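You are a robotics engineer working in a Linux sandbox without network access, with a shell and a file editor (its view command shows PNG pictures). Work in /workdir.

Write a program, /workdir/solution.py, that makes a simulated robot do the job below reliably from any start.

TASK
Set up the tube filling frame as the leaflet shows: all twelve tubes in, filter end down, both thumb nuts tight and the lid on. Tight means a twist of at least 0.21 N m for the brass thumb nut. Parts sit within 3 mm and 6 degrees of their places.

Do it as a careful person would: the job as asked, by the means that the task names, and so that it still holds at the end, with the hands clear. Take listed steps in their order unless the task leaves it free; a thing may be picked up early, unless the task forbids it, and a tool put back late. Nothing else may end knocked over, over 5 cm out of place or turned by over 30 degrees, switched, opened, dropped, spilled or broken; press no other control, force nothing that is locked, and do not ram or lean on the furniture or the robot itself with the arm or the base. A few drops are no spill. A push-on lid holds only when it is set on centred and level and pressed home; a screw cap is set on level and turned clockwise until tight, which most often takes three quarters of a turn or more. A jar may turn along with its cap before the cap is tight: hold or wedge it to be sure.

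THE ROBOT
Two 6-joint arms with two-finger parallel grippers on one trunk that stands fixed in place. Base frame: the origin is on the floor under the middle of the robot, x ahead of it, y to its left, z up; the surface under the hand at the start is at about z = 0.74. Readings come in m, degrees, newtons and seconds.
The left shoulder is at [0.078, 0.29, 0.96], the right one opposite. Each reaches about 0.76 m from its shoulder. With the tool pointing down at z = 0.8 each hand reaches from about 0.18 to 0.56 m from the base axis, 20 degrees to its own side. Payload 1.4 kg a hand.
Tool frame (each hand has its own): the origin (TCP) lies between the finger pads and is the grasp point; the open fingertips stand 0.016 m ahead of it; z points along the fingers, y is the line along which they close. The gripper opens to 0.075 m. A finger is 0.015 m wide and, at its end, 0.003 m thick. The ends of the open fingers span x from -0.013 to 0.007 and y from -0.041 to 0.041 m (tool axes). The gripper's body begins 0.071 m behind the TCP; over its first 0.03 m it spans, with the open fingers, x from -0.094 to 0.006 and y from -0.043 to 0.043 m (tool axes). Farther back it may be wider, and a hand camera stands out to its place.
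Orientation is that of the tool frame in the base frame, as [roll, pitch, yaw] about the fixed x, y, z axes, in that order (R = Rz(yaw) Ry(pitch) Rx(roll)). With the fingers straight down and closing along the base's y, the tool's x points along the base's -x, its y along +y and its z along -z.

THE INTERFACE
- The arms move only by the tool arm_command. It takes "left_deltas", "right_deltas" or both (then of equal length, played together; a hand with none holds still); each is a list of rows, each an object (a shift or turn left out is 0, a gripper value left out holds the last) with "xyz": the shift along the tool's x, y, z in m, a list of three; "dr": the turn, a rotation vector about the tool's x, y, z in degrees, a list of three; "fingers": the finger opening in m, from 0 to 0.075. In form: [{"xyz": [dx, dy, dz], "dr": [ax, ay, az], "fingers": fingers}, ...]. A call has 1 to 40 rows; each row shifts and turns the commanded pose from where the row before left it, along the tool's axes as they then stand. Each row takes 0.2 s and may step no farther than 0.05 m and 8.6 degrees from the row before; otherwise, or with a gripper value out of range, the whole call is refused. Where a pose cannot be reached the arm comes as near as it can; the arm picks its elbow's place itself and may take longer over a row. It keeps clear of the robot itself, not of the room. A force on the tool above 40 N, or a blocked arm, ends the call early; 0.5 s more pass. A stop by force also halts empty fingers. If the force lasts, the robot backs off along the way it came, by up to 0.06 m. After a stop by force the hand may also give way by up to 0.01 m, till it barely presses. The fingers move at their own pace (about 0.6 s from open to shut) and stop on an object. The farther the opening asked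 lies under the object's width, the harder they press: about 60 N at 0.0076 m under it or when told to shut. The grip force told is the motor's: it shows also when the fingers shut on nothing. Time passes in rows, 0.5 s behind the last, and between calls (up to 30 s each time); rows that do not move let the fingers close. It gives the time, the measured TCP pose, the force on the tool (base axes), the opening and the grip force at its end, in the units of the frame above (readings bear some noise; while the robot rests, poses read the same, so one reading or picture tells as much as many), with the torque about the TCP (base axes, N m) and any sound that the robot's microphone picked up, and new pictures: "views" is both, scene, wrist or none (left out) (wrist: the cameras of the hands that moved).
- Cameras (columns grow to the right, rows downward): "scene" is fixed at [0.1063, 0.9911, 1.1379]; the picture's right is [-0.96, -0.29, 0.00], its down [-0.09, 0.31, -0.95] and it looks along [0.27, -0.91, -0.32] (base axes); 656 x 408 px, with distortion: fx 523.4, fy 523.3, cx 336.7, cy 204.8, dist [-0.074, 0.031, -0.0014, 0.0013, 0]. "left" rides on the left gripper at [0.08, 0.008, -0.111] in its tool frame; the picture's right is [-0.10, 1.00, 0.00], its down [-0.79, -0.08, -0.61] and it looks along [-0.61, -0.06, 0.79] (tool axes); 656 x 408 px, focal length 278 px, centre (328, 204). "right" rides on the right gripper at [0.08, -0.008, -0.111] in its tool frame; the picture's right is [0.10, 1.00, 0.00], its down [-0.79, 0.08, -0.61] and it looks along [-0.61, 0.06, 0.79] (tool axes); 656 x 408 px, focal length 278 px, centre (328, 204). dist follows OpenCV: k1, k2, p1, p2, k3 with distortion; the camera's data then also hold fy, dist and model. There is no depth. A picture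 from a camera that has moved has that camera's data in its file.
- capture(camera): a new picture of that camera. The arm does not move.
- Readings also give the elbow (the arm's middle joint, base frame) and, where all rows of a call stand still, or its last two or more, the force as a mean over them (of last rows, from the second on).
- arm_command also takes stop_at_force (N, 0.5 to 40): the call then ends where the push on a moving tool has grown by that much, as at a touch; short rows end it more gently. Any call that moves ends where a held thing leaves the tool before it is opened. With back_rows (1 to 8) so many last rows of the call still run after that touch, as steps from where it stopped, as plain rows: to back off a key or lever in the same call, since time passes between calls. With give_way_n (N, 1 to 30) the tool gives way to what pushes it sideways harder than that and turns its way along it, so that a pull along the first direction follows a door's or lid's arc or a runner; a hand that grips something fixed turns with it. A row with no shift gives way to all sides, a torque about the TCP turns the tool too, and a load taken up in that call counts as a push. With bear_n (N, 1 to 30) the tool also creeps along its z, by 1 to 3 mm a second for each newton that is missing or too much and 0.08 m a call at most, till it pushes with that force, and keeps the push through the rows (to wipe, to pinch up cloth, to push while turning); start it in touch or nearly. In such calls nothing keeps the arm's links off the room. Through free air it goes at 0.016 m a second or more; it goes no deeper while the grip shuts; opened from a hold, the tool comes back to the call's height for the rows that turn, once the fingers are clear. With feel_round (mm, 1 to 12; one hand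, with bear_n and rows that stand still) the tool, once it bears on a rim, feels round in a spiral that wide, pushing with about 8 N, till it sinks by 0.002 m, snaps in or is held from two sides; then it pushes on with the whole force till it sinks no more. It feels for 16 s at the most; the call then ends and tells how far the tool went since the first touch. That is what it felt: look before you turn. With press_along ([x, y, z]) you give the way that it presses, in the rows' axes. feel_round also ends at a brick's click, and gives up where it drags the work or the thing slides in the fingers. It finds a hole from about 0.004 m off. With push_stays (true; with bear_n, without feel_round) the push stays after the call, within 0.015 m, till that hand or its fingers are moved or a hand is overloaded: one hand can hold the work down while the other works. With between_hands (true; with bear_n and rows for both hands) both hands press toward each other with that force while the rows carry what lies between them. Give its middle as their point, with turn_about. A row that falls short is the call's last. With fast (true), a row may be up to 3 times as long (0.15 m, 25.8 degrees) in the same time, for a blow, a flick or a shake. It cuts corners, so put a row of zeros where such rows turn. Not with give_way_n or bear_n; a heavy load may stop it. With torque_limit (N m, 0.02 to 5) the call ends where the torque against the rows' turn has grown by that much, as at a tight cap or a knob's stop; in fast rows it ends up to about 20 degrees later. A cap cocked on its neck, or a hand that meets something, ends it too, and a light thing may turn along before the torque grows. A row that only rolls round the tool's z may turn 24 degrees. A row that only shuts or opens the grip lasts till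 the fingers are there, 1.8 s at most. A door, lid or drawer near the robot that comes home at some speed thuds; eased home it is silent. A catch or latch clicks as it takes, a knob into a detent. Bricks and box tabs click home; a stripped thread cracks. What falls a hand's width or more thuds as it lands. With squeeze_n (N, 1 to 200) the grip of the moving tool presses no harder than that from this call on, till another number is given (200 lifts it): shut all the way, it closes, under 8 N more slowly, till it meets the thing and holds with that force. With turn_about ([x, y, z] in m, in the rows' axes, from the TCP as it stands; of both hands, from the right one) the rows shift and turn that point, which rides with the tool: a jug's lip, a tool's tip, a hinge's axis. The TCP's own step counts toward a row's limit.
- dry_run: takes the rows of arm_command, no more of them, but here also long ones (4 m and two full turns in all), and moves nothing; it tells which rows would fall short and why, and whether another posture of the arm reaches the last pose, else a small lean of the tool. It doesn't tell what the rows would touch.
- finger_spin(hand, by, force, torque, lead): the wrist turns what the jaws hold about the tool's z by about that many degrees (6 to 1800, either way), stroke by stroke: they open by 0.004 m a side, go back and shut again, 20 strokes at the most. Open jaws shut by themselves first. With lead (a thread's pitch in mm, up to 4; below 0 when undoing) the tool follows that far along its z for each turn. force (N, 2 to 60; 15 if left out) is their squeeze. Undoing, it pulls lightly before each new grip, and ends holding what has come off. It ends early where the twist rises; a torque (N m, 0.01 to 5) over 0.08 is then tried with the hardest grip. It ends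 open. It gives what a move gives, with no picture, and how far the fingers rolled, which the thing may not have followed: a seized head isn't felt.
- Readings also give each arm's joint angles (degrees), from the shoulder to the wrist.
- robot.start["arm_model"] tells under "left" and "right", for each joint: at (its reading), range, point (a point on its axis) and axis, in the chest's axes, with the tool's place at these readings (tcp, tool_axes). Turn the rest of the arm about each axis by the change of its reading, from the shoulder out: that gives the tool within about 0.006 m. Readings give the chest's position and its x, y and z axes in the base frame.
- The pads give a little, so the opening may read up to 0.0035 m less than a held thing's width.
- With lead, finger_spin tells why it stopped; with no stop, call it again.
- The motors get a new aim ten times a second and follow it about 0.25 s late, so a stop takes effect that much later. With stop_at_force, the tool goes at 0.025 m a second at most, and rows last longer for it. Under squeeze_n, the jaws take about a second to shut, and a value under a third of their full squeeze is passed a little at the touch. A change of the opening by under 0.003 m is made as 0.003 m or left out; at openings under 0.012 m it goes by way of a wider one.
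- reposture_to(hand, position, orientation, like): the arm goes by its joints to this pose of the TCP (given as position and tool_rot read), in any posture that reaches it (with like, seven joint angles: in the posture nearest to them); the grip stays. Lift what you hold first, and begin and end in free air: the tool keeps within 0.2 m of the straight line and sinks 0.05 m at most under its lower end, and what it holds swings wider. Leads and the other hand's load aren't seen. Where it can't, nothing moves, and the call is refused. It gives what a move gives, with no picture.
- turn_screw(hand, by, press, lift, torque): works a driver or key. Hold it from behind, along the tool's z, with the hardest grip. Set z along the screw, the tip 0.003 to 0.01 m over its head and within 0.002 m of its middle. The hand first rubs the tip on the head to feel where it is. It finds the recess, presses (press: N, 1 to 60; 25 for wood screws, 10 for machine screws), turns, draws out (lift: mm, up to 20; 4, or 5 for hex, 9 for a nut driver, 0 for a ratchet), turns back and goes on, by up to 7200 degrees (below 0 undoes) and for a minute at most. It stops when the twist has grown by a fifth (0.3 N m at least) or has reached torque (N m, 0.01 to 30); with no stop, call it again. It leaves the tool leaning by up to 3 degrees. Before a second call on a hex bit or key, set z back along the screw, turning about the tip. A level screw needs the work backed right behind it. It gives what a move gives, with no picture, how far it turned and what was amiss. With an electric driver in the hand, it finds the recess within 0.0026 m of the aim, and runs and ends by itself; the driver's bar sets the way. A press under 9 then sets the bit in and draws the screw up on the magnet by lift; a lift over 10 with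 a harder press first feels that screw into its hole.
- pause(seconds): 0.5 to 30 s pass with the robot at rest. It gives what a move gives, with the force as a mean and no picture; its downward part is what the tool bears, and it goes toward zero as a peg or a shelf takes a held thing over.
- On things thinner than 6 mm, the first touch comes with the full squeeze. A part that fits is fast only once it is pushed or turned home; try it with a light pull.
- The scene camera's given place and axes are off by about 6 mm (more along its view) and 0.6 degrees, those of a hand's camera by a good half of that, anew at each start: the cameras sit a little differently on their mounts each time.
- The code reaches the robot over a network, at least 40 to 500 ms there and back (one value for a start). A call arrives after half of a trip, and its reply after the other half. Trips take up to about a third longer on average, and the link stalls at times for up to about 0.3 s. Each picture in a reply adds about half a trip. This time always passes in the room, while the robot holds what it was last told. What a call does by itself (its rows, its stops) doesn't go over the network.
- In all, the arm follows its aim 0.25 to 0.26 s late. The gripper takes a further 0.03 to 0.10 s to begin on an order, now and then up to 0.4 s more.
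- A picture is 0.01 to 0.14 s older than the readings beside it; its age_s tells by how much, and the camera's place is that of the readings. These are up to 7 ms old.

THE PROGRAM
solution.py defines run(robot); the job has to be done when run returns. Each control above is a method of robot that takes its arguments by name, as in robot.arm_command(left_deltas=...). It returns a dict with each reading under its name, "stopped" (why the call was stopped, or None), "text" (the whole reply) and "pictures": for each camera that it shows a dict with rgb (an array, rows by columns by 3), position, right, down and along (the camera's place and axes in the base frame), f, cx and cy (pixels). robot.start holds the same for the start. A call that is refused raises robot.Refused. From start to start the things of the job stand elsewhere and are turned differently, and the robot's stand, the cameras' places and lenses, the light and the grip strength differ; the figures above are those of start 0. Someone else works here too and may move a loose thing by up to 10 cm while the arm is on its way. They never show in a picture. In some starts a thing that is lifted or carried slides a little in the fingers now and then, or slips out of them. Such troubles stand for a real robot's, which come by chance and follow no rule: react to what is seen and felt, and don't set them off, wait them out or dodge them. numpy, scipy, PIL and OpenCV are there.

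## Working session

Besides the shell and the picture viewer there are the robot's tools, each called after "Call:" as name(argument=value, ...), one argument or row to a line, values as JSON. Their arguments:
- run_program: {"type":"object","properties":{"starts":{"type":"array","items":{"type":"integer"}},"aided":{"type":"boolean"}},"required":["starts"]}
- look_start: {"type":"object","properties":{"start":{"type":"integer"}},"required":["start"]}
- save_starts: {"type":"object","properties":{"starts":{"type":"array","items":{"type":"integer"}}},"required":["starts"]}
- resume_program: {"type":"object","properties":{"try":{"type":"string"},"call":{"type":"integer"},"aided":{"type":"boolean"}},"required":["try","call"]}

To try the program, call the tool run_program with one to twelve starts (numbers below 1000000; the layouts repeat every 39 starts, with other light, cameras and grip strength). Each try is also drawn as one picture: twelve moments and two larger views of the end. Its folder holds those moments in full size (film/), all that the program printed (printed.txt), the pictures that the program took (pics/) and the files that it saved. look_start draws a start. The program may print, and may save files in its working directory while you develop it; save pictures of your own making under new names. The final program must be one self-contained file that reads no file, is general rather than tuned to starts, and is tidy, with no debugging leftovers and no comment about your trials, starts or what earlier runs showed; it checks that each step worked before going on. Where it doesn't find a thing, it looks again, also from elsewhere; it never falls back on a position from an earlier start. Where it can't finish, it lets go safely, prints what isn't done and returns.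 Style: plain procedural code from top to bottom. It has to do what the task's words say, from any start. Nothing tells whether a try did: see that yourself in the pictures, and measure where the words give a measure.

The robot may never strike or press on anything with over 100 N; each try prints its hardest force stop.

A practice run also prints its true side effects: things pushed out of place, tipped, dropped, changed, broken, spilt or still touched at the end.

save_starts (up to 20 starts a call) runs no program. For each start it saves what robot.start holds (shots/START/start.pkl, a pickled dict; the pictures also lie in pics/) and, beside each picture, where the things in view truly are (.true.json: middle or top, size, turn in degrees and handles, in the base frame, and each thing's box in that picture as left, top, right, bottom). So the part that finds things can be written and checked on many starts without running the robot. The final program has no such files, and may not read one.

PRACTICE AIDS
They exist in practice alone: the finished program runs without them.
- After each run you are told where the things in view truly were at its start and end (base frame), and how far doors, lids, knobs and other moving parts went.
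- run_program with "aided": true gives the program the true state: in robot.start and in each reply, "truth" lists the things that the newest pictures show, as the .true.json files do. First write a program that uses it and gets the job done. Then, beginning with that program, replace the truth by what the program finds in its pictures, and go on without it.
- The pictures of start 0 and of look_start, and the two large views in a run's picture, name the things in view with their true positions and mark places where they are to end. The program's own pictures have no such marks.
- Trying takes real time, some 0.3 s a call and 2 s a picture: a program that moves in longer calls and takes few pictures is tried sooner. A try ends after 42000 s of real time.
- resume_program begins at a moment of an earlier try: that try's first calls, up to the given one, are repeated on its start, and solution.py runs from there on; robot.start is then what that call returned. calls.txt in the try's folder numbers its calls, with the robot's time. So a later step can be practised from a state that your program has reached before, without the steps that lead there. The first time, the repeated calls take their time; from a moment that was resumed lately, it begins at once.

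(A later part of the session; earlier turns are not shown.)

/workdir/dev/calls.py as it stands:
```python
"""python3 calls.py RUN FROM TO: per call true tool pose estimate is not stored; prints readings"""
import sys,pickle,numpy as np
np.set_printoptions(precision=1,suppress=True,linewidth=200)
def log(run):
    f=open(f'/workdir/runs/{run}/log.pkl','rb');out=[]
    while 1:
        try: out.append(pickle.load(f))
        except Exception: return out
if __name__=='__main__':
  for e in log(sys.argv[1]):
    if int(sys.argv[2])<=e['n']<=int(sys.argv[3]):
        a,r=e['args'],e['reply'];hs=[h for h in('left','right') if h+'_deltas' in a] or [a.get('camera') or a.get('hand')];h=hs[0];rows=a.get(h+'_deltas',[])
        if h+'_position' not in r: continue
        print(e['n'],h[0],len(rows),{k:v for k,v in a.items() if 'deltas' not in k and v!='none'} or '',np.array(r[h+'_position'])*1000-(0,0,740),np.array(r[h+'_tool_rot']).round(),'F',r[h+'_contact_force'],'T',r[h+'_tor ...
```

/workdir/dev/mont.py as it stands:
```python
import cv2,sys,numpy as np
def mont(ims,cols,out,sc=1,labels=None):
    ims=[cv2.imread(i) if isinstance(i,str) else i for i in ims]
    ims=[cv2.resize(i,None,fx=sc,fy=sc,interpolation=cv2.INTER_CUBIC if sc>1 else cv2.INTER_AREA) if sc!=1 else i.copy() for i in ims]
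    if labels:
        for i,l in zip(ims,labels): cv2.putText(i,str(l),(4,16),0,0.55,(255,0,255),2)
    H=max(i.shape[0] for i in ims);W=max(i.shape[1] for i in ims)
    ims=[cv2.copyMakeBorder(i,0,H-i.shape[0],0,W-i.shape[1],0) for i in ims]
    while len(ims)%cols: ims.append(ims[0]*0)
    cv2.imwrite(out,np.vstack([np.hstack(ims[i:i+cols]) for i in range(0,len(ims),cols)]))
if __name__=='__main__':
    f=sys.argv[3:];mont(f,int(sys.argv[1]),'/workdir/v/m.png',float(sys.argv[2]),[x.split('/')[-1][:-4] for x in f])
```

```bash
cd /workdir; cat src/g_job.py src/h_end.py; cat dev/harness.py; cat solution.py
```

```text
# ---------------------------------------------------------------- handling

SQUEEZE = {"base": 200, "pad": 200, "block": 200, "tray": 200, "tube": 4, "sleeve": 20, "nut": 20, "lid": 20}


def make_room(hand, poses):
    """Park the other hand if it is near these poses."""
    angles = true_joints(hand, np.array(poses))
    if arm_gap(hand, np.vstack([line(angles_now(hand), angles[0]), angles])).min() < 100:
        park(OTHER[hand])


def approach(hand, name, offset, opening):
    """Go over a pose given on a part, and look. Gives whether the part is still as it was thought to be."""
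    expected, root = where(name), S["parent"][name] or name
    make_room(hand, [expected @ offset])
    view = observe(travel(hand, above(hand, expected @ offset, opening), opening, look=True))
    if not view["shown"] & {name, root}:
        locate(root)
    points = part_points(name)
    return length(apply(where(name), points) - apply(expected, points)).max() < 8


def come_down(hand, goal, within=1.2, heights=(12,)):
    travel(hand, shift(0, 0, heights[0]) @ goal)
    for height, lower in zip(heights, heights[1:] + (0,)):
        settle(hand, shift(0, 0, height) @ goal, within=within)
        slide(hand, shift(0, 0, lower) @ goal, 6, rest=2)


def grip(hand, name):
    """Shut the fingers, and check by their opening that the part is between them."""
    set_fingers(hand, 0, 6, squeeze_n=SQUEEZE[kind(name)])
    if not -4.5 < S["opening"][hand] - WIDTH[kind(name)] < 3:
        gap = S["opening"][hand]
        set_fingers(hand, OPENING[kind(name)], 4)
        raise RuntimeError(f"the fingers met {gap:.0f} mm instead of the {kind(name)}")


def pick(hand, name, grasp):
    """Take a part and lift it clear. Gives whether it was still there to be taken."""
    if not approach(hand, name, grasp, OPENING[kind(name)]):
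        return False
    come_down(hand, where(name) @ grasp, heights=(30, 8) if kind(name) in ("tube", "sleeve") else (14,))
    grip(hand, name)
    held = inverse(tool(hand)) @ where(name)
    held[1, 3] -= (held @ grasp)[1, 3]
    lean = abs(np.arcsin(grasp[2, 1])) / DEG
    set_pose(name, hand, tool(hand) @ held, spread((1, 1, 1 + lean), (1, 0.7 + lean / 4, 1)), tool(hand))
    slide(hand, shift(0, 0, 30 if kind(name) == "tube" else 15) @ tool(hand), 8, afresh=MASS[kind(name)] > 0.1)
    check_hold(hand, name, travel(hand, above(hand, tool(hand), S["opening"][hand]), look=True))
    return True


def check_hold(hand, name, view):
    observe(view)
    if S["opening"][hand] < WIDTH[kind(name)] - 5 or name not in view["shown"] | view["hidden"]:
        raise RuntimeError(f"the {kind(name)} doesn't sit in the hand as it should")
    return view


def let_go(hand, name, parent, pose, deviations):
    """Open the fingers, draw back, and look whether the part is at this pose."""
    set_fingers(hand, OPENING[kind(name)] - 3 * (kind(name) == "tube"), 4)
    set_pose(name, parent, pose, deviations)
    view = observe(travel(hand, above(hand, tool(hand), S["opening"][hand]), look=True))
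    for _ in range(2):
        if name not in view["shown"]:
            view = look_at_part(name)
    if name not in view["shown"]:
        forget(name)
        raise RuntimeError(f"the {kind(name)} isn't where it was let go")


def put_on_table(hand, name, onward, keep_clear=None):
    _, _, _, spot = stage_plan(name, {hand: (inverse(S["pose"][name])[None], np.zeros(1))}, onward, keep_clear)
    if spot is None:
        raise RuntimeError(f"no room to set the {kind(name)} down")
    goal = spot @ inverse(S["pose"][name])
    make_room(hand, [goal])
    check_hold(hand, name, travel(hand, above(hand, goal, S["opening"][hand]), look=True))
    goal = spot @ inverse(S["pose"][name])
    come_down(hand, shift(0, 0, -1.5) @ goal, 1.5)
    pose = where(name)
    let_go(hand, name, None, flat(pose[0, 3], pose[1, 3], heading(pose)), on_table(2, 2))


def hole_points(name):
    """The points of a part that have to meet a post or a hole."""
    return np.array([(x, 0.0, 0.0) for x in (POSTS if name in LONG_PARTS else (0,))])


def seat_errors(name, seat):
    """How far a held part's hole points are from its seat: sideways and upward."""
    misses = apply(where(name), hole_points(name)) - apply(where(SEATS[kind(name)][0]) @ seat, hole_points(name))
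    return length(misses[:, :2]).max(), misses[:, 2].max()


def line_up(hand, name, seat, height, nudge):
    """Bring a held part over its seat, by pictures."""
    for attempt in range(4):
        goal = shift(*nudge, height) @ where(SEATS[kind(name)][0]) @ seat @ inverse(S["pose"][name])
        if settle(hand, goal, S["pose"][name][:3, 3], 0.7, 0.5 if name in LONG_PARTS else 1.5) and attempt > 0:
            return
        if attempt < 3:
            check_hold(hand, name, picture(hand))
        if name in LONG_PARTS and attempt == 0:
            watch_over(hand, name)


def watch_over(hand, name):
    """Look at a held part and the posts with the other hand."""
    points = apply(where("base"), [(x, 0, z) for x in POSTS for z in (60, 100, 140, 165)])
    if "base" not in look_at(points, ("base", name), [OTHER[hand]])["shown"]:
        locate("base")


def thread(hand, name, seat):
    """Start a held part onto its posts or into its hole; where it stands on the edge, lift it and try beside."""
    depth = SEATS[kind(name)][3]
    push = min(depth + 1, 12 if name in LONG_PARTS else 10)
    for attempt in range(12):
        nudge = 0.6 * np.sqrt(max(attempt - 1, 0)) * np.array([np.cos(2.4 * attempt), np.sin(2.4 * attempt)])
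        line_up(hand, name, seat, depth + 4, nudge)
        sink = seat_errors(name, seat)[1] - depth + push
        view = slide(hand, shift(0, 0, -sink) @ tool(hand), 2.5, rest=2, look=True)
        loosen(name, spread(1, 1))
        check_hold(hand, name, view)
        sideways, height = seat_errors(name, seat)
        if sideways < 4 and height < depth - 0.55 * push:
            return
        slide(hand, shift(0, 0, depth + 6 - height) @ tool(hand), 4, afresh=True)
    raise RuntimeError(f"the {kind(name)} doesn't go onto its place")


def put_in_frame(hand, name):
    """Seat a held part. Gives False if this hold doesn't allow it."""
    support, _, _, depth = SEATS[kind(name)]
    costs, drops = seat_costs(hand, name, seat_poses(name), inverse(S["pose"][name])[None], obstacles())
    if costs.min() >= IMPOSSIBLE:
        return False
    place, _, spin = best(costs)
    seat, drop = free_seats(name)[place] @ symmetries(name)[spin], drops[best(costs)]

    def goal(height):
        return shift(0, 0, height) @ where(support) @ seat @ inverse(S["pose"][name])

    make_room(hand, [goal(0), goal(depth)])
    view = check_hold(hand, name, travel(hand, above(hand, goal(depth + 8), S["opening"][hand]), look=True))
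    if not view["shown"] & {"base", support} and name not in LONG_PARTS:
        watch_over(hand, name)
    travel(hand, goal(depth + 8))
    thread(hand, name, seat)
    slide(hand, shift(0, 0, drop - 1 - seat_errors(name, seat)[1]) @ tool(hand), 5, stop_at_force=28)
    let_go(hand, name, support, where(support) @ seat, spread(0.8 if kind(name) == "tube" else 0.3, (0.4, 0.4, 1.5)))
    return True


def tow(name, post, way, path):
    """Tow a flat part by a fingertip in its post hole, or the base by its post."""
    start, end = tow_ends(post, path)
    _, hand, hold = tow_hold(name, start, end, obstacles(family(name)))
    if hand is None:
        raise RuntimeError(f"no hand can tow the {kind(name)}")
    hold = inverse(where(name)) @ hold
    make_room(hand, [shift(*(end - start)) @ where(name) @ hold])
    if not approach(hand, name, shift(0, 0, 6) @ hold, OPENING["base"] * (name == "base")):
        return
    begin_at = where(name) @ hold
    if name == "base":
        come_down(hand, begin_at)
        grip(hand, name)
        haul(hand, end - start, (0, 0, 11), 3)
        set_fingers(hand, OPENING["base"], 4)
    else:
        come_down(hand, shift(*-way, 2) @ begin_at, 0.8, (5,))
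        slide(hand, shift(*begin_at[:2, 3] - way - tool(hand)[:2, 3], -9) @ tool(hand), 3)
        haul(hand, end - start + 3 * way, (*3 * way, -3), 0)
        slide(hand, shift(0, 0, 22) @ tool(hand), 6, afresh=True)
    set_pose(name, None, flat(*path[-1]), on_table(8, 14))
    view = observe(travel(hand, above(hand, tool(hand), S["opening"][hand]), look=True))
    if name not in view["shown"]:
        locate(name)


def haul(hand, stretch, force, rise):
    """Push with a force, and with it walk the hand over a level stretch."""
    start, distance = tool(hand), length(stretch)
    bear(hand, np.array(force))
    for _ in range(int(distance / 20) + 8):
        gone = (tool(hand) - start)[:2, 3] @ unit(stretch)
        if gone > distance - 5 or length(S["reply"][hand + "_contact_force"]) > 30:
            break
        goal = shift(*min(1, (gone + 25) / distance) * stretch, rise) @ start
        if not rise:
            goal[2, 3] = tool(hand)[2, 3]
        slide(hand, goal, 8, rest=0)
    if rise:
        slide(hand, shift(0, 0, start[2, 3] - tool(hand)[2, 3]) @ tool(hand), 8, rest=0)
    bear(hand, np.zeros(3))


def tow_or_clear(name, moves, blockers):
    """Take the first step of a plan of tows: set aside what is in its way, else tow."""
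    if not blockers:
        return tow(name, *moves[0])
    other = blockers[0]
    keep_clear = swept(name, moves, 60 if name == "base" else 25)
    onward = onward_costs(other) if name != "base" else {hand: GRASPS[kind(other)][2] for hand in SIDE}
    _, hand, grasp = relay_plan(other, onward, keep_clear)
    if hand is None:
        raise RuntimeError(f"the {kind(other)} can't be set aside")
    if pick(hand, other, grasp):
        put_on_table(hand, other, onward, keep_clear)


def station_base():
    """One step toward having the base where the hands can work on it. Gives whether it is there."""
    moves, blockers = tow_plan("base", station_costs, lambda pose, maps: 0)
    if moves:
        tow_or_clear("base", moves, blockers)
    return not moves


def advance(name):
    """One step toward having a part in the frame. Gives whether it is there."""
    hand = carrier(name)
    if hand:
        if not put_in_frame(hand, name):
            put_on_table(hand, name, onward_costs(name))
        return seated(name)
    cost, hand, grasp = direct_plan(name)
    if cost >= IMPOSSIBLE:
        _, hand, grasp = relay_plan(name, onward_costs(name))
    if hand:
        pick(hand, name, grasp)
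    elif name in LONG_PARTS:
        moves, blockers = fetch_plan(name)
        if not moves:
            raise RuntimeError(f"the {name} is out of reach")
        tow_or_clear(name, moves, blockers)
    else:
        raise RuntimeError(f"the {kind(name)} is out of reach")
    return False


def recover():
    """After a mishap: give up what has left the fingers, and bring both hands into free air."""
    for hand in SIDE:
        for name in children(hand):
            if S["opening"][hand] < WIDTH[kind(name)] - 5 or "left the tool" in (S["reply"]["stopped"] or ""):
                forget(name)
        travel(hand, above(hand, tool(hand), S["opening"][hand]))


def persist(step, *arguments):
    """Repeat a step till it tells that it is done, recovering from mishaps."""
    mishaps, shaken = 0, False
    for _ in range(24):
        try:
            if shaken:
                shaken = recover()
            clear_doubts()
            if step(*arguments):
                return
        except RuntimeError as mishap:
            print("Trying again:", mishap)
            mishaps, shaken = mishaps + 1, True
            if mishaps > 4:
                raise
    raise RuntimeError("the work doesn't come to an end")


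def next_tube():
    shoulder = SHOULDER[nearer_hand("rack")][:3, 3]
    return min((name for name in TUBES if not seated(name)), key=lambda name: length(where(name)[:3, 3] - shoulder))


# ---------------------------------------------------------------- nuts, lid and the whole job

NUT_HOME, PITCH, STROKE_OPENING, TWIST = 134, 2, 39, 0.3


def stroke_plan(name):
    """The longest clockwise turn that a hand can give a nut: its cost, the hand, and the tool's poses about the nut."""
    maps, centre, plans = obstacles([name]), shift(*where(name)[:3, 3]), [(np.inf, None, None)]
    for hand, tilt in itertools.product(SIDE, (0, 8, 16, 25, 35)):
        azimuth = np.arctan2(*(centre - SHOULDER[hand])[1::-1, 3])
        tools = turn(2, azimuth + np.arange(100, -101, -5) * DEG) @ gripping(0, 16.5, 0, tilt)
        good = ((pose_costs(hand, centre @ tools, STROKE_OPENING, maps) < IMPOSSIBLE)
                & (joint_room(hand, true_joints(hand, centre @ tools)) > 3 * DEG))
        longest = max(np.split(np.arange(len(good)), np.flatnonzero(~good)), key=len)[1:]
        if len(longest) > 6:
            plans.append((30 / len(longest) + tilt / 40, hand, tools[longest]))
    return min(plans, key=lambda plan: plan[0])


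def stroke(hand, name, tools):
    """Grip a nut and turn it. Gives whether the twist stopped the hand."""
    def sweep(some):
        return [np.vstack([angles_now(hand), true_joints(hand, shift(*where(name)[:3, 3]) @ some)])]

    settle(hand, shift(*where(name)[:3, 3]) @ tools[0], within=1)
    grip(hand, name)
    tight, start = False, tool(hand)
    try:
        follow(hand, sweep(tools[1:]), torque_limit=TWIST)
    except RuntimeError:
        tight = "torque" in (S["reply"]["stopped"] or "")
    set_fingers(hand, STROKE_OPENING, 3)
    turned = (heading(start) - heading(tool(hand)) + 0.5) % (2 * np.pi) - 0.5
    S["pose"][name][2, 3] = max(NUT_HOME, S["pose"][name][2, 3] - PITCH * turned / (2 * np.pi))
    loosen(name, spread(0, (0, 0, 0.7)))
    observe(follow(hand, sweep(tools[max(0, int(turned / (5 * DEG)) - 1)::-1]), look=True, rest=2))
    return tight


def tighten(name):
    """Screw a nut down. Gives whether it is tight on the tray."""
    _, hand, tools = stroke_plan(name)
    if hand is None:
        raise RuntimeError("no hand can turn the nut")
    first = shift(*where(name)[:3, 3]) @ tools[0]
    make_room(hand, shift(*where(name)[:3, 3]) @ tools)
    if not approach(hand, name, inverse(where(name)) @ first, STROKE_OPENING):
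        return False
    come_down(hand, shift(*where(name)[:3, 3]) @ tools[0])
    for _ in range(4 + 5 * 72 // len(tools)):
        if stroke(hand, name, tools) and S["pose"][name][2, 3] < NUT_HOME + 1.5:
            travel(hand, above(hand, tool(hand), STROKE_OPENING))
            return True
    raise RuntimeError("the nut doesn't come tight")


def assemble(done):
    """Do the leaflet's steps, and note each one that is done."""
    if "survey" not in done:
        survey()
        done.append("survey")
    for step in STEPS[len(done):]:
        if step == "base":
            persist(station_base)
        elif step.startswith("tight"):
            persist(tighten, step[6:])
        else:
            persist(advance, next_tube() if kind(step) == "tube" else step)
        done.append(step)


STEPS = ["survey", "base", "pad", "block"] + TUBES + SLEEVES + ["tray"] + NUTS + ["tight " + n for n in NUTS] + ["lid"]


def run(robot):
    begin(robot)
    done = []
    try:
        assemble(done)
    except RuntimeError as mishap:
        print("Giving up:", mishap, "- not done:", ", ".join(STEPS[len(done):]))
    for hand in SIDE:
        park(hand)
"""dev wrapper: logs calls, snapshots the state at each picture, traces functions"""
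import pickle,shutil,time,sys,importlib.util,traceback,numpy as np,cv2,os,glob
np.set_printoptions(precision=1,suppress=True,linewidth=200)
TRUE={'filling frame base':'base','red rubber pad':'pad','white tube block':'block','black sleeve':'sleeve','cork-tipped tube':'tube','funnel tray':'tray','yellow lid':'lid','brass thumb nut':'nut','wooden tube rack':'rack'}
class Proxy:
    def __init__(s,robot,m): s.r=robot;s.m=m;s.n=0;s.start=robot.start;s.Refused=robot.Refused;s.f=open('log.pkl','wb');s.t=0
    def __getattr__(s,k):
        def call(**a):
            r=getattr(s.r,k)(**a);s.n+=1;s.t=r.get('time_s',s.t)
            pickle.dump(dict(n=s.n,call=k,args=a,reply={x:y for x,y in r.items() if x not in('pictures','arm_model')},aim=dict(s.m.S['aim']),slack=dict(s.m.S['slack'])),s.f);s.f.flush()
            odd=[l for l in r.get('text','').split('\n') if l and not l.startswith(('left_','right_','chest','time_s','taken','truth','stops so far')) and 'joints allow' not in l and 'picture' not in l and 'camera' not in l]
            if odd: s.m.trace('  !',' | '.join(odd).replace('(the readings are from after the stop); the commanded pose is now the measured one','')[:200])
            return r
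        return call
def state(m): 
    S=m.S;return {k:(S[k].astype(np.float32) if k=='cov' else S[k]) for k in S if k not in('robot','fits','ground','inland','chances','reply','views')}
def brief(a):
    if isinstance(a,np.ndarray):
        if a.shape==(4,4): return f'<{a[0,3]:.0f},{a[1,3]:.0f},{a[2,3]:.0f}>'
        return np.array2string(a,precision=1) if a.size<5 else f'#{len(a)}'
    if isinstance(a,dict): return '{}' if 'shown' not in a else ''
    if isinstance(a,(list,tuple)): return '('+','.join(brief(x) for x in a[:4])+')'
    if callable(a): return getattr(a,'__name__','f')
    if isinstance(a,(float,np.floating)): return f'{a:.1f}'
    return str(a)
TRACED='persist pick put_in_frame put_on_table tow haul thread let_go locate search tighten stroke watch_over recover grip forget detect tow_or_clear'.split()
def load(robot,src='/workdir/dev/main.py'):
    shutil.copy(src,'main_used.py');sp=importlib.util.spec_from_file_location('main','main_used.py');m=importlib.util.module_from_spec(sp);sp.loader.exec_module(m)
    P=Proxy(robot,m);tf=open('trace.txt','w');os.makedirs('snap',exist_ok=True);os.makedirs('ck',exist_ok=True);m.count=0;depth=[0]
    def trace(*a): print(f'c{P.n} p{m.count} t{P.t:.0f}',' '*depth[0],*a,file=tf,flush=True)
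    m.trace=trace;mv=m.make_view
    def make_view(hand,pic):
        m.count+=1;cv2.imwrite(f'snap/{m.count:03d}.png',pic['rgb'][...,::-1])
        pickle.dump(dict(S=state(m),hand=hand,call=P.n,pic={k:v for k,v in pic.items() if k!='rgb'},truth=m.S['reply'].get('truth')),open(f'snap/{m.count:03d}.pkl','wb'))
        return mv(hand,pic)
    m.make_view=make_view;mt=m.map_table
    def map_table(v):
        mt(v);np.savez_compressed('table.npz',**{k:m.S[k].astype(np.float16) for k in('ground','inland','chances')})
    m.map_table=map_table
    def wrap(name):
        f=getattr(m,name)
        def g(*a,**k):
            if name=='detect' and not m.S.get('surveyed'): return f(*a,**k)
            trace(name,*[brief(x) for x in a]);depth[0]+=1
            if name=='persist': m.S['surveyed']=1;pickle.dump(dict(S=state(m),done=list(m.done)),open(f'ck/{P.n}.pkl','wb'))
            try: r=f(*a,**k)
            except RuntimeError as e:
                if not getattr(e,'told',0): trace('RAISE',str(e)[:70]);e.told=1
                raise
            finally: depth[0]-=1
            if name in('grip','haul','stroke'): h=a[0];R=m.S['reply'];trace(' =',r,f"open {m.S['opening'][h]:.1f} grip {R[h+'_finger_force']} F",R[h+'_contact_force'],'T',R[h+'_torque'])
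            if name=='detect': trace(' =',round(r,2))
            return r
        g.__name__=name;setattr(m,name,g)
    for n in TRACED:
        if hasattr(m,n): wrap(n)
    ob=m.observe
    def observe(v):
        r=ob(v);sh=lambda s:' '.join(sorted(n.replace(' ','').replace('tube','t').replace('sleeve','s') for n in s))
        bad=set(m.S['pose'])-v['shown']-v['hidden'];held=''
        for h in m.SIDE:
            for n in m.children(h):
                held+=f" held {n} {'ok' if n in v['shown'] else 'hid' if n in v['hidden'] else 'BAD'} {brief(m.where(n)[:3,3])}"
        trace(' see',v['hand'][0],len(v['shown']),'bad:',sh(bad),held);return r
    m.observe=observe
    se=m.seat_errors
    def seat_errors(name,seat):
        r=se(name,seat);h=m.carrier(name);k=m.kind(name);d=m.where(name)[:3,3]-(m.where(m.SEATS[k][0])@seat)[:3,3]-(0,0,m.SEATS[k][3])
        rad=m.unit((m.where(name)-m.SHOULDER[h])[:3,3]*(1,1,0));B=np.array([rad,np.cross((0,0,1),rad),(0,0,1)])
        trace(' err',k,B@d,f'side {r[0]:.1f} top {r[1]-m.SEATS[k][3]:.1f}','F',(B@m.S['reply'][h+'_contact_force']));return r
    m.seat_errors=seat_errors
    m.done=[]
    return m,P
def save(m,name='end.pkl'): pickle.dump(state(m),open(name,'wb'))
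def restore(m,P,run,call):
    d=pickle.load(open(f'/workdir/runs/{run}/ck/{call}.pkl','rb'));m.S.clear();m.S.update(d['S']);m.S.update(robot=P,fits={},cov=m.S['cov'].astype(float))
    shutil.copy(f'/workdir/runs/{run}/table.npz','table.npz');m.S.update({k:v.astype(np.float32) for k,v in np.load('table.npz').items()})
    m.note_readings(P.start);m.done[:]=d['done'];P.n=call
def job(robot,upto=None,resume=None,before=None):
    m,P=load(robot)
    if resume: restore(m,P,*resume)
    else: m.begin(P)
    if upto: m.STEPS=m.STEPS[:m.STEPS.index(upto)+1]
    m.print=lambda *a:m.trace('PRINT',' '.join(map(str,a))[:50])
    try:
        if before: before(m,P)
        m.assemble(m.done)
    except RuntimeError as e: print('FAILED',e)
    except Exception: print(traceback.format_exc()[-900:])
    save(m);print('done to',m.done[-1:],P.n,'calls',round(P.t),'s',round(time.process_time()),'cpu',sum('Trying' in l for l in open('trace.txt')),'retries')
    return m,P
import sys;sys.path.insert(0,'/workdir/dev')
import harness
def run(robot):
    harness.job(robot)
```

```bash
cd /workdir; cat runs/029_start9/trace.txt | cut -c1-190 | tail -90
```

```text
c17 p16 t62  persist station_base
c17 p16 t62   tow_or_clear base ((-112,[-0.3 -1. ],#3),(-112,[-1.   0.3],#15),(112,[-0.9  0.5],#9)) (lid)
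c17 p16 t62    pick right lid <-0,0,28>
c19 p17 t85      see r 12 bad: t5 t7 t9 
c21 p17 t90     grip right lid
c22 p17 t93      = None open 19.1 grip 17.5 F [4.0, 4.4, 3.8] T [-0.12, 0.06, -0.05]
c24 p18 t97      see r 13 bad: t10 t12 t9  held lid ok [357.6   1.5  90.2]
c24 p18 t97    put_on_table right lid {} #550
c26 p19 t109      see r 2 bad:   held lid ok [ 380.4 -529.6   89.6]
c28 p19 t114     let_go right lid None <380,-527,0> #6
c30 p20 t118       see r 2 bad:  
c30 p20 t118   tow_or_clear base ((-112,[-1.   0.3],#19)) (block)
c30 p20 t118    pick left block <-2,0,22>
c31 p21 t125      see l 15 bad:  
c34 p21 t131     grip left block
c35 p21 t133      = None open 56.0 grip 60.1 F [4.8, -0.4, 2.5] T [0.18, 0.31, 0.11]
c37 p22 t137      see l 14 bad:   held block ok [459.  289.3  99.7]
c37 p22 t137    put_on_table left block {} #550
c38 p23 t142      see l 6 bad:   held block ok [436.6 408.5  93.3]
c40 p23 t147     let_go left block None <434,410,0> #6
c42 p24 t151       see l 6 bad:  
c42 p24 t151   tow_or_clear base ((-112,[-1.   0.3],#19)) ()
c42 p24 t151    tow base -112 [-1.   0.3] #19
c44 p25 t162      see l 7 bad:  
c46 p25 t168     grip left base
c47 p25 t170      = None open 7.6 grip 59.9 F [1.5, -1.2, 2.7] T [0.12, 0.02, -0.09]
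c47 p25 t170     haul left [-208.6   55.9] (0,0,11) 3
c49 p25 t173        ! stopped in row 4 (left hand): the force on the tool passed its limit at 40 N 
c49 p25 t173      RAISE stopped in row 4 (left hand): the force on the tool passed its limit a
c49 p25 t173   PRINT Trying again: stopped in row 4 (left hand): the fo
c49 p25 t173   recover
c50 p25 t176      ! stopped in row 9 (left hand): the held thing left the tool; the commanded pose is now the measured one
c50 p25 t176    RAISE stopped in row 9 (left hand): the held thing left the tool; the comman
c50 p25 t176   PRINT Trying again: stopped in row 9 (left hand): the he
c50 p25 t176   recover
c52 p25 t179   tow_or_clear base ((-112,[-1.   0.3],#19)) ()
c52 p25 t179    tow base -112 [-1.   0.3] #19
c53 p26 t183     detect ({}) base <0,0,0> [500.3   1.2] 130
c53 p26 t183      = 0
c53 p26 t183      see l 5 bad: base nut1 
c53 p26 t183     locate base
c55 p27 t187      detect ({}) base <0,0,0> [500.4   1.2] 130
c55 p27 t187       = 0.86
c55 p27 t187       see l 4 bad:  
c55 p27 t187   tow_or_clear base ((112,[-0.9  0.5],#9),(-112,[-1.  0.],#13)) ()
c55 p27 t187    tow base 112 [-0.9  0.5] #9
c57 p28 t195      see l 5 bad:  
c59 p28 t200     grip left base
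c60 p28 t202      = None open 7.6 grip 60.1 F [1.1, -0.3, 4.1] T [-0.1, 0.22, 0.05]
c60 p28 t202     haul left [-83.1  48. ] (0,0,11) 3
c68 p28 t216      = None open 7.7 grip 59.6 F [-5.5, -1.4, 2.1] T [0.25, -0.39, 0.1]
c70 p29 t221      see l 7 bad:  
c70 p29 t221   tow_or_clear base ((-112,[-1.  0.],#13)) ()
c70 p29 t221    tow base -112 [-1.  0.] #13
c73 p30 t233      see r 4 bad:  
c75 p30 t239     grip right base
c76 p30 t241      = None open 7.7 grip 59.8 F [-4.1, -3.3, 1.6] T [0.19, 0.04, 0.03]
c76 p30 t241     haul right [-144.    0.] (0,0,11) 3
c86 p30 t259      = None open 7.7 grip 60.1 F [-1.1, 0.4, 13.7] T [-0.22, 0.14, -0.02]
c88 p31 t264      see r 17 bad:  
c88 p31 t264  persist advance pad
c88 p31 t264   pick left pad <-2,0,18>
c89 p32 t270     see l 4 bad:  
c91 p32 t275    grip left pad
c92 p32 t277     = None open 52.7 grip 60.0 F [6.4, 0.8, 3.9] T [0.16, 0.21, 0.02]
c94 p33 t281     see l 4 bad:   held pad ok [583.  327.2  87.9]
c94 p33 t281   put_in_frame left pad
c95 p33 t285    RAISE no free way for the left hand
c95 p33 t285   PRINT Trying again: no free way for the left hand
c95 p33 t285   recover
c95 p33 t285    RAISE no free air over the left hand's goal
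c95 p33 t285   PRINT Trying again: no free air over the left hand's goa
c95 p33 t285   recover
c95 p33 t285    RAISE no free air over the left hand's goal
c95 p33 t285   PRINT Trying again: no free air over the left hand's goa
c95 p33 t285   recover
c95 p33 t285    RAISE no free air over the left hand's goal
c95 p33 t285   PRINT Trying again: no free air over the left hand's goa
c95 p33 t285   recover
c95 p33 t285    RAISE no free air over the left hand's goal
c95 p33 t285   PRINT Trying again: no free air over the left hand's goa
```

```bash
cd /workdir; cat runs/029_start0/trace.txt | cut -c1-170 | tail -100
```

```text
c70 p37 t244    pick right lid <-0,0,28>
c71 p38 t252      see r 17 bad: block t6 
c74 p38 t257     grip right lid
c75 p38 t260      = None open 18.9 grip 17.8 F [-1.0, -0.3, 2.8] T [0.07, 0.0, -0.01]
c77 p39 t264      see r 19 bad: t10  held lid ok [ 376.7 -167.9   86. ]
c77 p39 t264    put_on_table right lid {} #550
c78 p40 t269      see r 7 bad:   held lid ok [ 416.9 -191.6   89.9]
c80 p40 t274     let_go right lid None <415,-193,0> #6
c82 p41 t277       see r 7 bad:  
c82 p41 t277   tow_or_clear pad ((-112,[-0.9 -0.5],#5),(112,[ 0.3 -1. ],#3)) ()
c82 p41 t277    tow pad -112 [-0.9 -0.5] #5
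c84 p42 t284      see r 7 bad: t6 
c88 p42 t292     haul right [-44.2 -25.5] (-2.6,-1.5,-3) 0
c92 p42 t299      = None open 0.0 grip 37.8 F [-1.5, -0.4, 0.8] T [0.02, -0.05, -0.04]
c94 p43 t303      see r 6 bad:  
c94 p43 t303   pick left pad <-114,0,18>
c97 p44 t316     see l 17 bad:  
c99 p44 t321    grip left pad
c100 p44 t323     = None open 52.6 grip 59.8 F [-1.9, 1.8, 2.1] T [0.17, -0.19, 0.08]
c102 p45 t327     see l 13 bad:   held pad ok [375.2 -51.8  88.4]
c102 p45 t327   put_in_frame left pad
c103 p46 t333     see l 19 bad:   held pad ok [376.2  42.1 179.6]
c104 p46 t335    thread left pad <0,0,16>
c106 p47 t336      see l 19 bad:   held pad ok [376.5  41.7 157.5]
c106 p47 t336     watch_over left pad
c107 p48 t339       see r 7 bad:   held pad ok [376.5  41.1 156.2]
c109 p49 t341      see l 19 bad:   held pad ok [375.7  42.4 155.2]
c115 p50 t345      see l 19 bad:   held pad ok [377.4  39.  157.5]
c116 p50 t347      err pad [-0.9  0.1  2.9] side 1.3 top 3.2 F [ 4.4 -0.9 -1.8]
c117 p51 t349      see l 20 bad:   held pad ok [374.   42.  150.4]
c117 p51 t349      err pad [-2.4 -0.5 -1.5] side 3.0 top -0.2 F [-0.9  2.9 19. ]
c121 p52 t354      see l 20 bad:   held pad ok [375.8  39.4 155.4]
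c121 p52 t354     watch_over left pad
c122 p53 t356       see r 15 bad: block  held pad ok [376.1  39.6 155.5]
c124 p54 t358      see l 19 bad:   held pad ok [376.3  40.4 155.2]
c124 p54 t358      err pad [ 0.4 -0.1  3.5] side 0.5 top 3.6 F [-5.7 -0.6 -1.4]
c125 p55 t361      see l 19 bad:   held pad ok [376.1  40.2 139.1]
c125 p55 t361      err pad [  0.3  -0.3 -12.6] side 1.2 top -11.5 F [ 2.7 -0.4 -0.6]
c125 p55 t361     err pad [  0.3  -0.3 -12.6] side 1.2 top -11.5 F [ 2.7 -0.4 -0.6]
c126 p55 t365    let_go left pad base <376,41,17> #6
c128 p56 t368      see l 16 bad:  
c128 p56 t368  persist advance block
c128 p56 t368   pick left block <-2,0,22>
c130 p57 t379     see l 6 bad:  
c132 p57 t383    grip left block
c133 p57 t385     = None open 56.0 grip 59.9 F [-3.3, -0.3, 2.7] T [0.23, -0.19, 0.12]
c135 p58 t389     see l 6 bad:   held block ok [449.4 337.   93.3]
c135 p58 t389   put_in_frame left block
c136 p59 t394     see l 16 bad:   held block ok [377.5  38.  179.6]
c137 p59 t396    thread left block <0,0,24>
c141 p60 t400      see l 15 bad:   held block ok [375.9  40.8 154.9]
c141 p60 t400     watch_over left block
c142 p61 t404       see r 9 bad: block  held block BAD [375.8  40.5 155.2]
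c142 p61 t404      err block [-0.3 -0.3  3.5] side 0.7 top 4.0 F [ 5.1  0.7 -3.2]
c143 p62 t407      see l 13 bad:   held block ok [376.3  40.2 140.3]
c143 p62 t407      err block [  0.3  -0.2 -11.3] side 0.6 top -11.2 F [-2.   0.2 -2.4]
c143 p62 t407     err block [  0.3  -0.2 -11.3] side 0.6 top -11.2 F [-2.   0.2 -2.4]
c144 p62 t413    let_go left block base <376,41,25> #6
c146 p63 t417      see l 12 bad:  
c146 p63 t417  persist advance tube 12
c146 p63 t417   pick left tube 12 <-3,1,89>
c148 p64 t422     see l 7 bad:  
c152 p64 t429    grip left tube 12
c153 p64 t432     = None open 7.4 grip 7.0 F [1.8, -1.3, 0.6] T [0.07, 0.0, 0.02]
c155 p65 t437     see l 4 bad:   held tube 12 ok [273.9 339.2 132.6]
c155 p65 t437   put_in_frame left tube 12
c156 p66 t444     see l 7 bad:   held tube 12 ok [448.1  57.   83.2]
c157 p66 t446    thread left tube 12 <-70,14,0>
c160 p67 t448      see l 7 bad:   held tube 12 ok [446.6  57.8  57.6]
c163 p68 t450      see l 7 bad:   held tube 12 ok [445.1  58.6  56.7]
c165 p69 t451      see l 7 bad:   held tube 12 ok [446.1  57.9  57.4]
c165 p69 t451      err tube [0.3 0.7 4. ] side 0.7 top 4.0 F [-1.  -0.1 -1.4]
c166 p70 t454      see l 7 bad:   held tube 12 ok [452.6  52.4  44.7]
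c166 p70 t454      err tube [ 8.7 -0.5 -8.6] side 8.7 top -8.6 F [0.3 1.5 2.3]
c170 p71 t458      see l 7 bad:   held tube 12 ok [444.9  58.7  58.2]
c173 p72 t461      see l 7 bad:   held tube 12 ok [445.3  57.4  55.7]
c175 p73 t462      see l 7 bad:   held tube 12 ok [445.1  57.3  57.1]
c175 p73 t462      err tube [-0.3 -0.4  3.8] side 0.4 top 3.8 F [ 5.5 -0.2 -0.1]
c176 p74 t465      see l 7 bad:   held tube 12 ok [450.3  52.5  48. ]
c176 p74 t465      err tube [ 6.7 -1.6 -5.2] side 6.9 top -5.2 F [-0.  -1.1  4.4]
c180 p75 t469      see l 7 bad:   held tube 12 ok [443.4  57.1  57.1]
c183 p76 t471      see l 7 bad:   held tube 12 ok [444.   57.5  57.5]
c186 p77 t473      see l 7 bad:   held tube 12 ok [446.3  56.6  58.1]
c186 p77 t473      err tube [ 1.1 -0.3  4.8] side 1.1 top 4.8 F [-4.9 -0.6 -0.6]
c187 p78 t476      see l 7 bad:   held tube 12 ok [452.9  52.3  46.3]
c187 p78 t476      err tube [ 9.  -0.4 -6.9] side 9.0 top -6.9 F [-1.  -0.9  5.3]
c193 p79 t482      see l 7 bad:   held tube 12 ok [446.7  59.3  58.7]
c195 p80 t483      see l 7 bad:   held tube 12 ok [445.9  58.3  58.3]
c195 p80 t483      err tube [-0.1  1.   5. ] side 1.0 top 5.0 F [-2.8 -0.   0.9]
c196 p81 t486      see l 7 bad:   held tube 12 ok [447.1  56.9  45.5]
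c196 p81 t486      err tube [ 1.6  0.4 -7.7] side 1.6 top -7.7 F [ 0.7 -0.5  3.4]
c196 p81 t486     err tube [ 1.6  0.4 -7.7] side 1.6 top -7.7 F [ 0.7 -0.5  3.4]
c197 p81 t489    let_go left tube 12 block <446,57,23> #6
c199 p82 t492      see l 6 bad: t12 
c201 p83 t498      see l 8 bad: t12 
c202 p84 t502      see l 7 bad: t12 
c202 p84 t502     forget tube 12
c202 p84 t502     RAISE the tube isn't where it was let go
c202 p84 t502   PRINT Trying again: the tube isn't where it was let go
c202 p84 t502   recover
```

```bash
cd /workdir/dev; cat t19.py; cat t24.py; cat dbg.py; python3 t19.py 029_start0 2 69,220,130,440,330 70,220,130,440,330 73,220,130,440,330 74,220,130,440,330 80,220,130,440,330 81,220,130,440,330
```

```text
import sys
from dbg import *
run=sys.argv[1];ims=[];sc=float(sys.argv[2])
for a in sys.argv[3:]:
    n,*box=map(int,a.split(','));v=snap(run,n);m.observe(v);im=overlay(v,sc,label=str(n))
    if box: im=im[int(box[1]*sc):int(box[3]*sc),int(box[0]*sc):int(box[2]*sc)]
    ims.append(im)
mont(ims,2 if len(ims)>1 else 1,'/workdir/v/m.png')
"""t24 RUN a b: estimate minus truth after each picture"""
import sys
from dbg import *
from calls import log
from harness import TRUE
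MID=dict(base=75.5,pad=4,block=15,tube=50,sleeve=35.5)
if __name__=="__main__": run=sys.argv[1];L={e["n"]:e for e in log(run)}
def errs(truth,names):
    out=[]
    for n in names:
        p=m.apply(m.where(n),(0,0,MID[m.kind(n)]));T=[np.array(t['centre'])*1000-(0,0,740) for t in truth if TRUE.get(t['name'])==m.kind(n) and 'centre' in t]
        if T: d=min((p-t for t in T),key=m.length);out.append(f'{n} {d.round(1)}')
    return ' '.join(out)
if __name__=='__main__':
  for n in range(int(sys.argv[2]),int(sys.argv[3])+1):
    v=snap(run,n);d=pickle.load(open(f'/workdir/runs/{run}/snap/{n:03d}.pkl','rb'));tr=L[d['call']]['reply'].get('truth') or []
    held=m.children('left')+m.children('right');names=held+['base']+(['block'] if m.seated('block') else [])
    a=errs(tr,held);m.observe(v)
    tilt=[m.where(h)[2,:2]/m.DEG for h in held]
    print(n,v['hand'][0],'pre',a,'| post',errs(tr,names),'tilt',*tilt)
import cv2,numpy as np,pickle,time
import main as m
from mont import mont
np.set_printoptions(precision=2,suppress=True,linewidth=170)
def overlay(view,sc=1,names=None,label=''):
    im=view['rgb'].astype(np.uint8)[...,::-1].copy()
    e=cv2.Canny(view['mask'].astype(np.uint8)*255,1,2)>0;im[e]=(255,255,0)
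    if sc!=1: im=cv2.resize(im,None,fx=sc,fy=sc,interpolation=cv2.INTER_CUBIC)
    C=m.true_camera(view)[0];B=m.occluders(C)
    for n in names or m.S['pose']:
        L=m.outline(view,n,m.inverse(C)@m.where(n),B)
        if not len(L['pixels']): continue
        o,f=m.find_edges(view,L,2)
        for u,g in zip(L['pixels'],f&(abs(o)<1)): cv2.circle(im,tuple(np.int32(((u+.5)*sc-.5)*8)),6,(0,255,0) if g else (255,0,255),-1,cv2.LINE_AA,3)
    if label: cv2.putText(im,label,(4,im.shape[0]-8),0,.5,(0,255,255),1)
    return im
def planar(n):
    M=m.where(n);return np.r_[M[:3,3],np.degrees(m.heading(M))]
def loadstate(run,name='end.pkl'):
    d=pickle.load(open(f'/workdir/runs/{run}/{name}','rb'));st=d.get('S',d)
    m.S.clear();m.S.update(st);m.S['cov']=m.S['cov'].astype(float);m.S['fits']={};m.S['inland']=None
    try: m.S.update({k:v.astype(np.float32) for k,v in np.load(f'/workdir/runs/{run}/table.npz').items()})
    except Exception: pass
    return d
def snap(run,n):
    d=loadstate(run,f'snap/{n:03d}.pkl');return m.make_view(d['hand'],dict(d['pic'],rgb=cv2.imread(f'/workdir/runs/{run}/snap/{n:03d}.png')[...,::-1]))
COL=dict(base=(200,90,40),pad=(40,40,220),block=(255,255,255),rack=(90,160,210),tube=(0,0,0),sleeve=(20,20,20),tray=(170,170,170),nut=(0,150,200),lid=(0,230,255))
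def topview(label='',marks=()):
    g=m.S['ground'];im=np.dstack([np.clip(150-g*.4,0,255)]*3).astype(np.uint8);im[m.S['inland']>0]=(120,170,140)
    P=lambda p:((np.array(p)[...,:2]-m.GRID_CORNER)[...,::-1]/m.CELL).round().astype(np.int32)
    for n in sorted(m.S['pose'],key=lambda n:m.where(n)[2,3]):
        for pts in m.PART_POINTS[m.kind(n)]:
            h=cv2.convexHull(P(m.apply(m.where(n),pts)));cv2.fillConvexPoly(im,h,COL[m.kind(n)]);cv2.polylines(im,[h],True,(60,60,60),1)
    for h in m.SIDE:
        for r in (490,534,690): cv2.circle(im,P(m.SHOULDER[h][:3,3]),int(r/2),(255,255,0) if r<600 else (255,0,255),1)
    for n,pose,c in marks:
        cv2.polylines(im,[cv2.convexHull(P(m.apply(pose,m.PART_POINTS[m.kind(n)][0])))],True,c,1)
    im=np.ascontiguousarray(im[::-1,::-1][20:420,50:750]);cv2.putText(im,str(label),(4,16),0,.55,(0,255,255),1);return im
```

View /workdir/v/m.png

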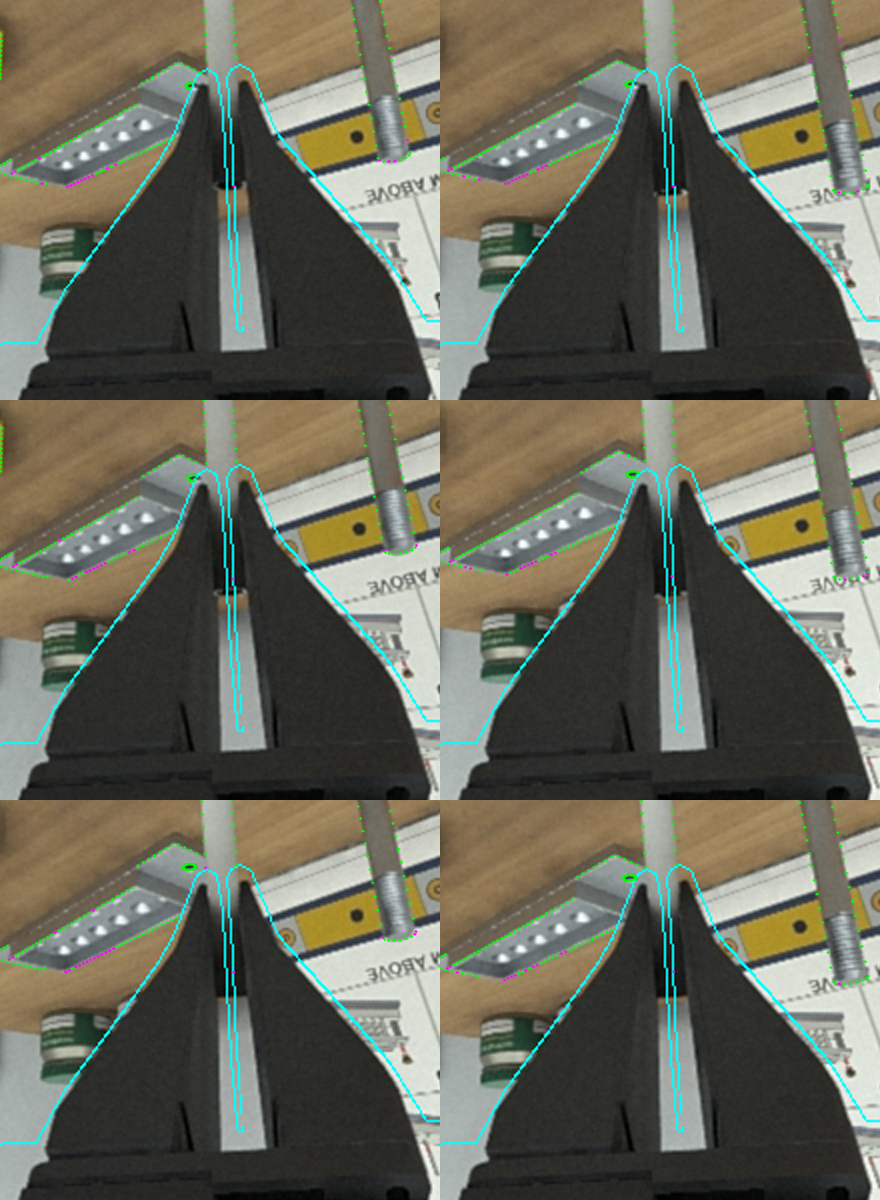

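```bash
cd /workdir/dev; python3 t19.py 029_start0 3 69,260,20,410,140 70,260,20,410,140 73,260,20,410,140 74,260,20,410,140 80,260,20,410,140 81,260,20,410,140; python3 t24.py 029_start0 65 82
```

```text
65 l pre tube 12 [-5.5 -4.1 -0.7] | post tube 12 [-5.9 -3.3 -0.4] base [-5.6 -3.5  0.2] block [-4.8 -4.3 -0.5] tilt [0.6 0.1]
66 l pre tube 12 [-5.7 -3.8 -0.9] | post tube 12 [-5.2 -4.1 -0.8] base [-5.6 -3.5  0.3] block [-4.8 -4.3 -0.6] tilt [0.3 0.2]
67 l pre tube 12 [-5.7 -5.1 -1.4] | post tube 12 [-5.1 -4.3 -1.4] base [-5.6 -3.5  0.4] block [-4.8 -4.3 -0.6] tilt [-0.3 -0. ]
68 l pre tube 12 [-5.8 -4.6  0.2] | post tube 12 [-5.4 -3.6 -0.3] base [-5.6 -3.5  0.3] block [-4.8 -4.3 -0.6] tilt [-0.5 -0. ]
69 l pre tube 12 [-6.  -4.5 -1.6] | post tube 12 [-5.6 -4.2 -1.6] base [-5.6 -3.5  0.4] block [-4.8 -4.3 -0.6] tilt [-0.4 -0. ]
70 l pre tube 12 [-2.5 -6.4 -3.4] | post tube 12 [-1.9 -6.7 -2.7] base [-5.7 -3.5  0.5] block [-4.8 -4.3 -0.6] tilt [ 1.3 -0.5]
71 l pre tube 12 [-5.2 -4.8 -3.5] | post tube 12 [-5.1 -3.8 -3.8] base [-5.7 -3.5  0.5] block [-4.8 -4.3 -0.6] tilt [-1.3  0.2]
72 l pre tube 12 [-5.4 -3.7 -3.7] | post tube 12 [-5.3 -4.  -4.3] base [-5.7 -3.5  0.5] block [-4.8 -4.3 -0.7] tilt [-0.6  0.2]
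73 l pre tube 12 [-4.5 -4.2 -3.7] | post tube 12 [-5.2 -4.2 -3.9] base [-5.7 -3.5  0.5] block [-4.8 -4.3 -0.6] tilt [-0.9  0.2]
74 l pre tube 12 [-3.5 -5.1 -5.6] | post tube 12 [-3.  -5.8 -5. ] base [-5.7 -3.5  0.6] block [-4.9 -4.3 -0.7] tilt [ 1.5 -0.5]
75 l pre tube 12 [-2.3 -4.1 -4.6] | post tube 12 [-3.5 -4.6 -4.9] base [-5.7 -3.5  0.6] block [-4.9 -4.3 -0.7] tilt [ 0.  -0.4]
76 l pre tube 12 [-3.2 -5.5 -4.9] | post tube 12 [-3.3 -5.5 -4.5] base [-5.7 -3.5  0.6] block [-4.8 -4.3 -0.7] tilt [-0.7 -0.3]
77 l pre tube 12 [-4.  -5.  -4.5] | post tube 12 [-4.1 -5.2 -3.9] base [-5.7 -3.5  0.6] block [-4.9 -4.3 -0.7] tilt [-0.6 -0.4]
78 l pre tube 12 [-1.5 -7.  -6. ] | post tube 12 [-1.1 -7.5 -5.3] base [-5.7 -3.5  0.6] block [-4.9 -4.3 -0.7] tilt [ 1.2 -0.7]
79 l pre tube 12 [-3.5 -6.5 -6.9] | post tube 12 [-3.  -5.2 -6.4] base [-5.7 -3.5  0.7] block [-4.9 -4.3 -0.7] tilt [-0.5  0.4]
80 l pre tube 12 [-2.7 -5.7 -6.8] | post tube 12 [-2.9 -5.2 -6.7] base [-5.7 -3.5  0.7] block [-4.9 -4.3 -0.7] tilt [-0.4  0.4]
81 l pre tube 12 [-2.6 -6.5 -7.3] | post tube 12 [-2.5 -6.3 -7. ] base [-5.7 -3.6  0.7] block [-4.9 -4.3 -0.7] tilt [0.3 0.2]
82 l pre  | post base [-5.7 -3.6  0.7] block [-4.8 -4.3 -0.7] tilt
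```

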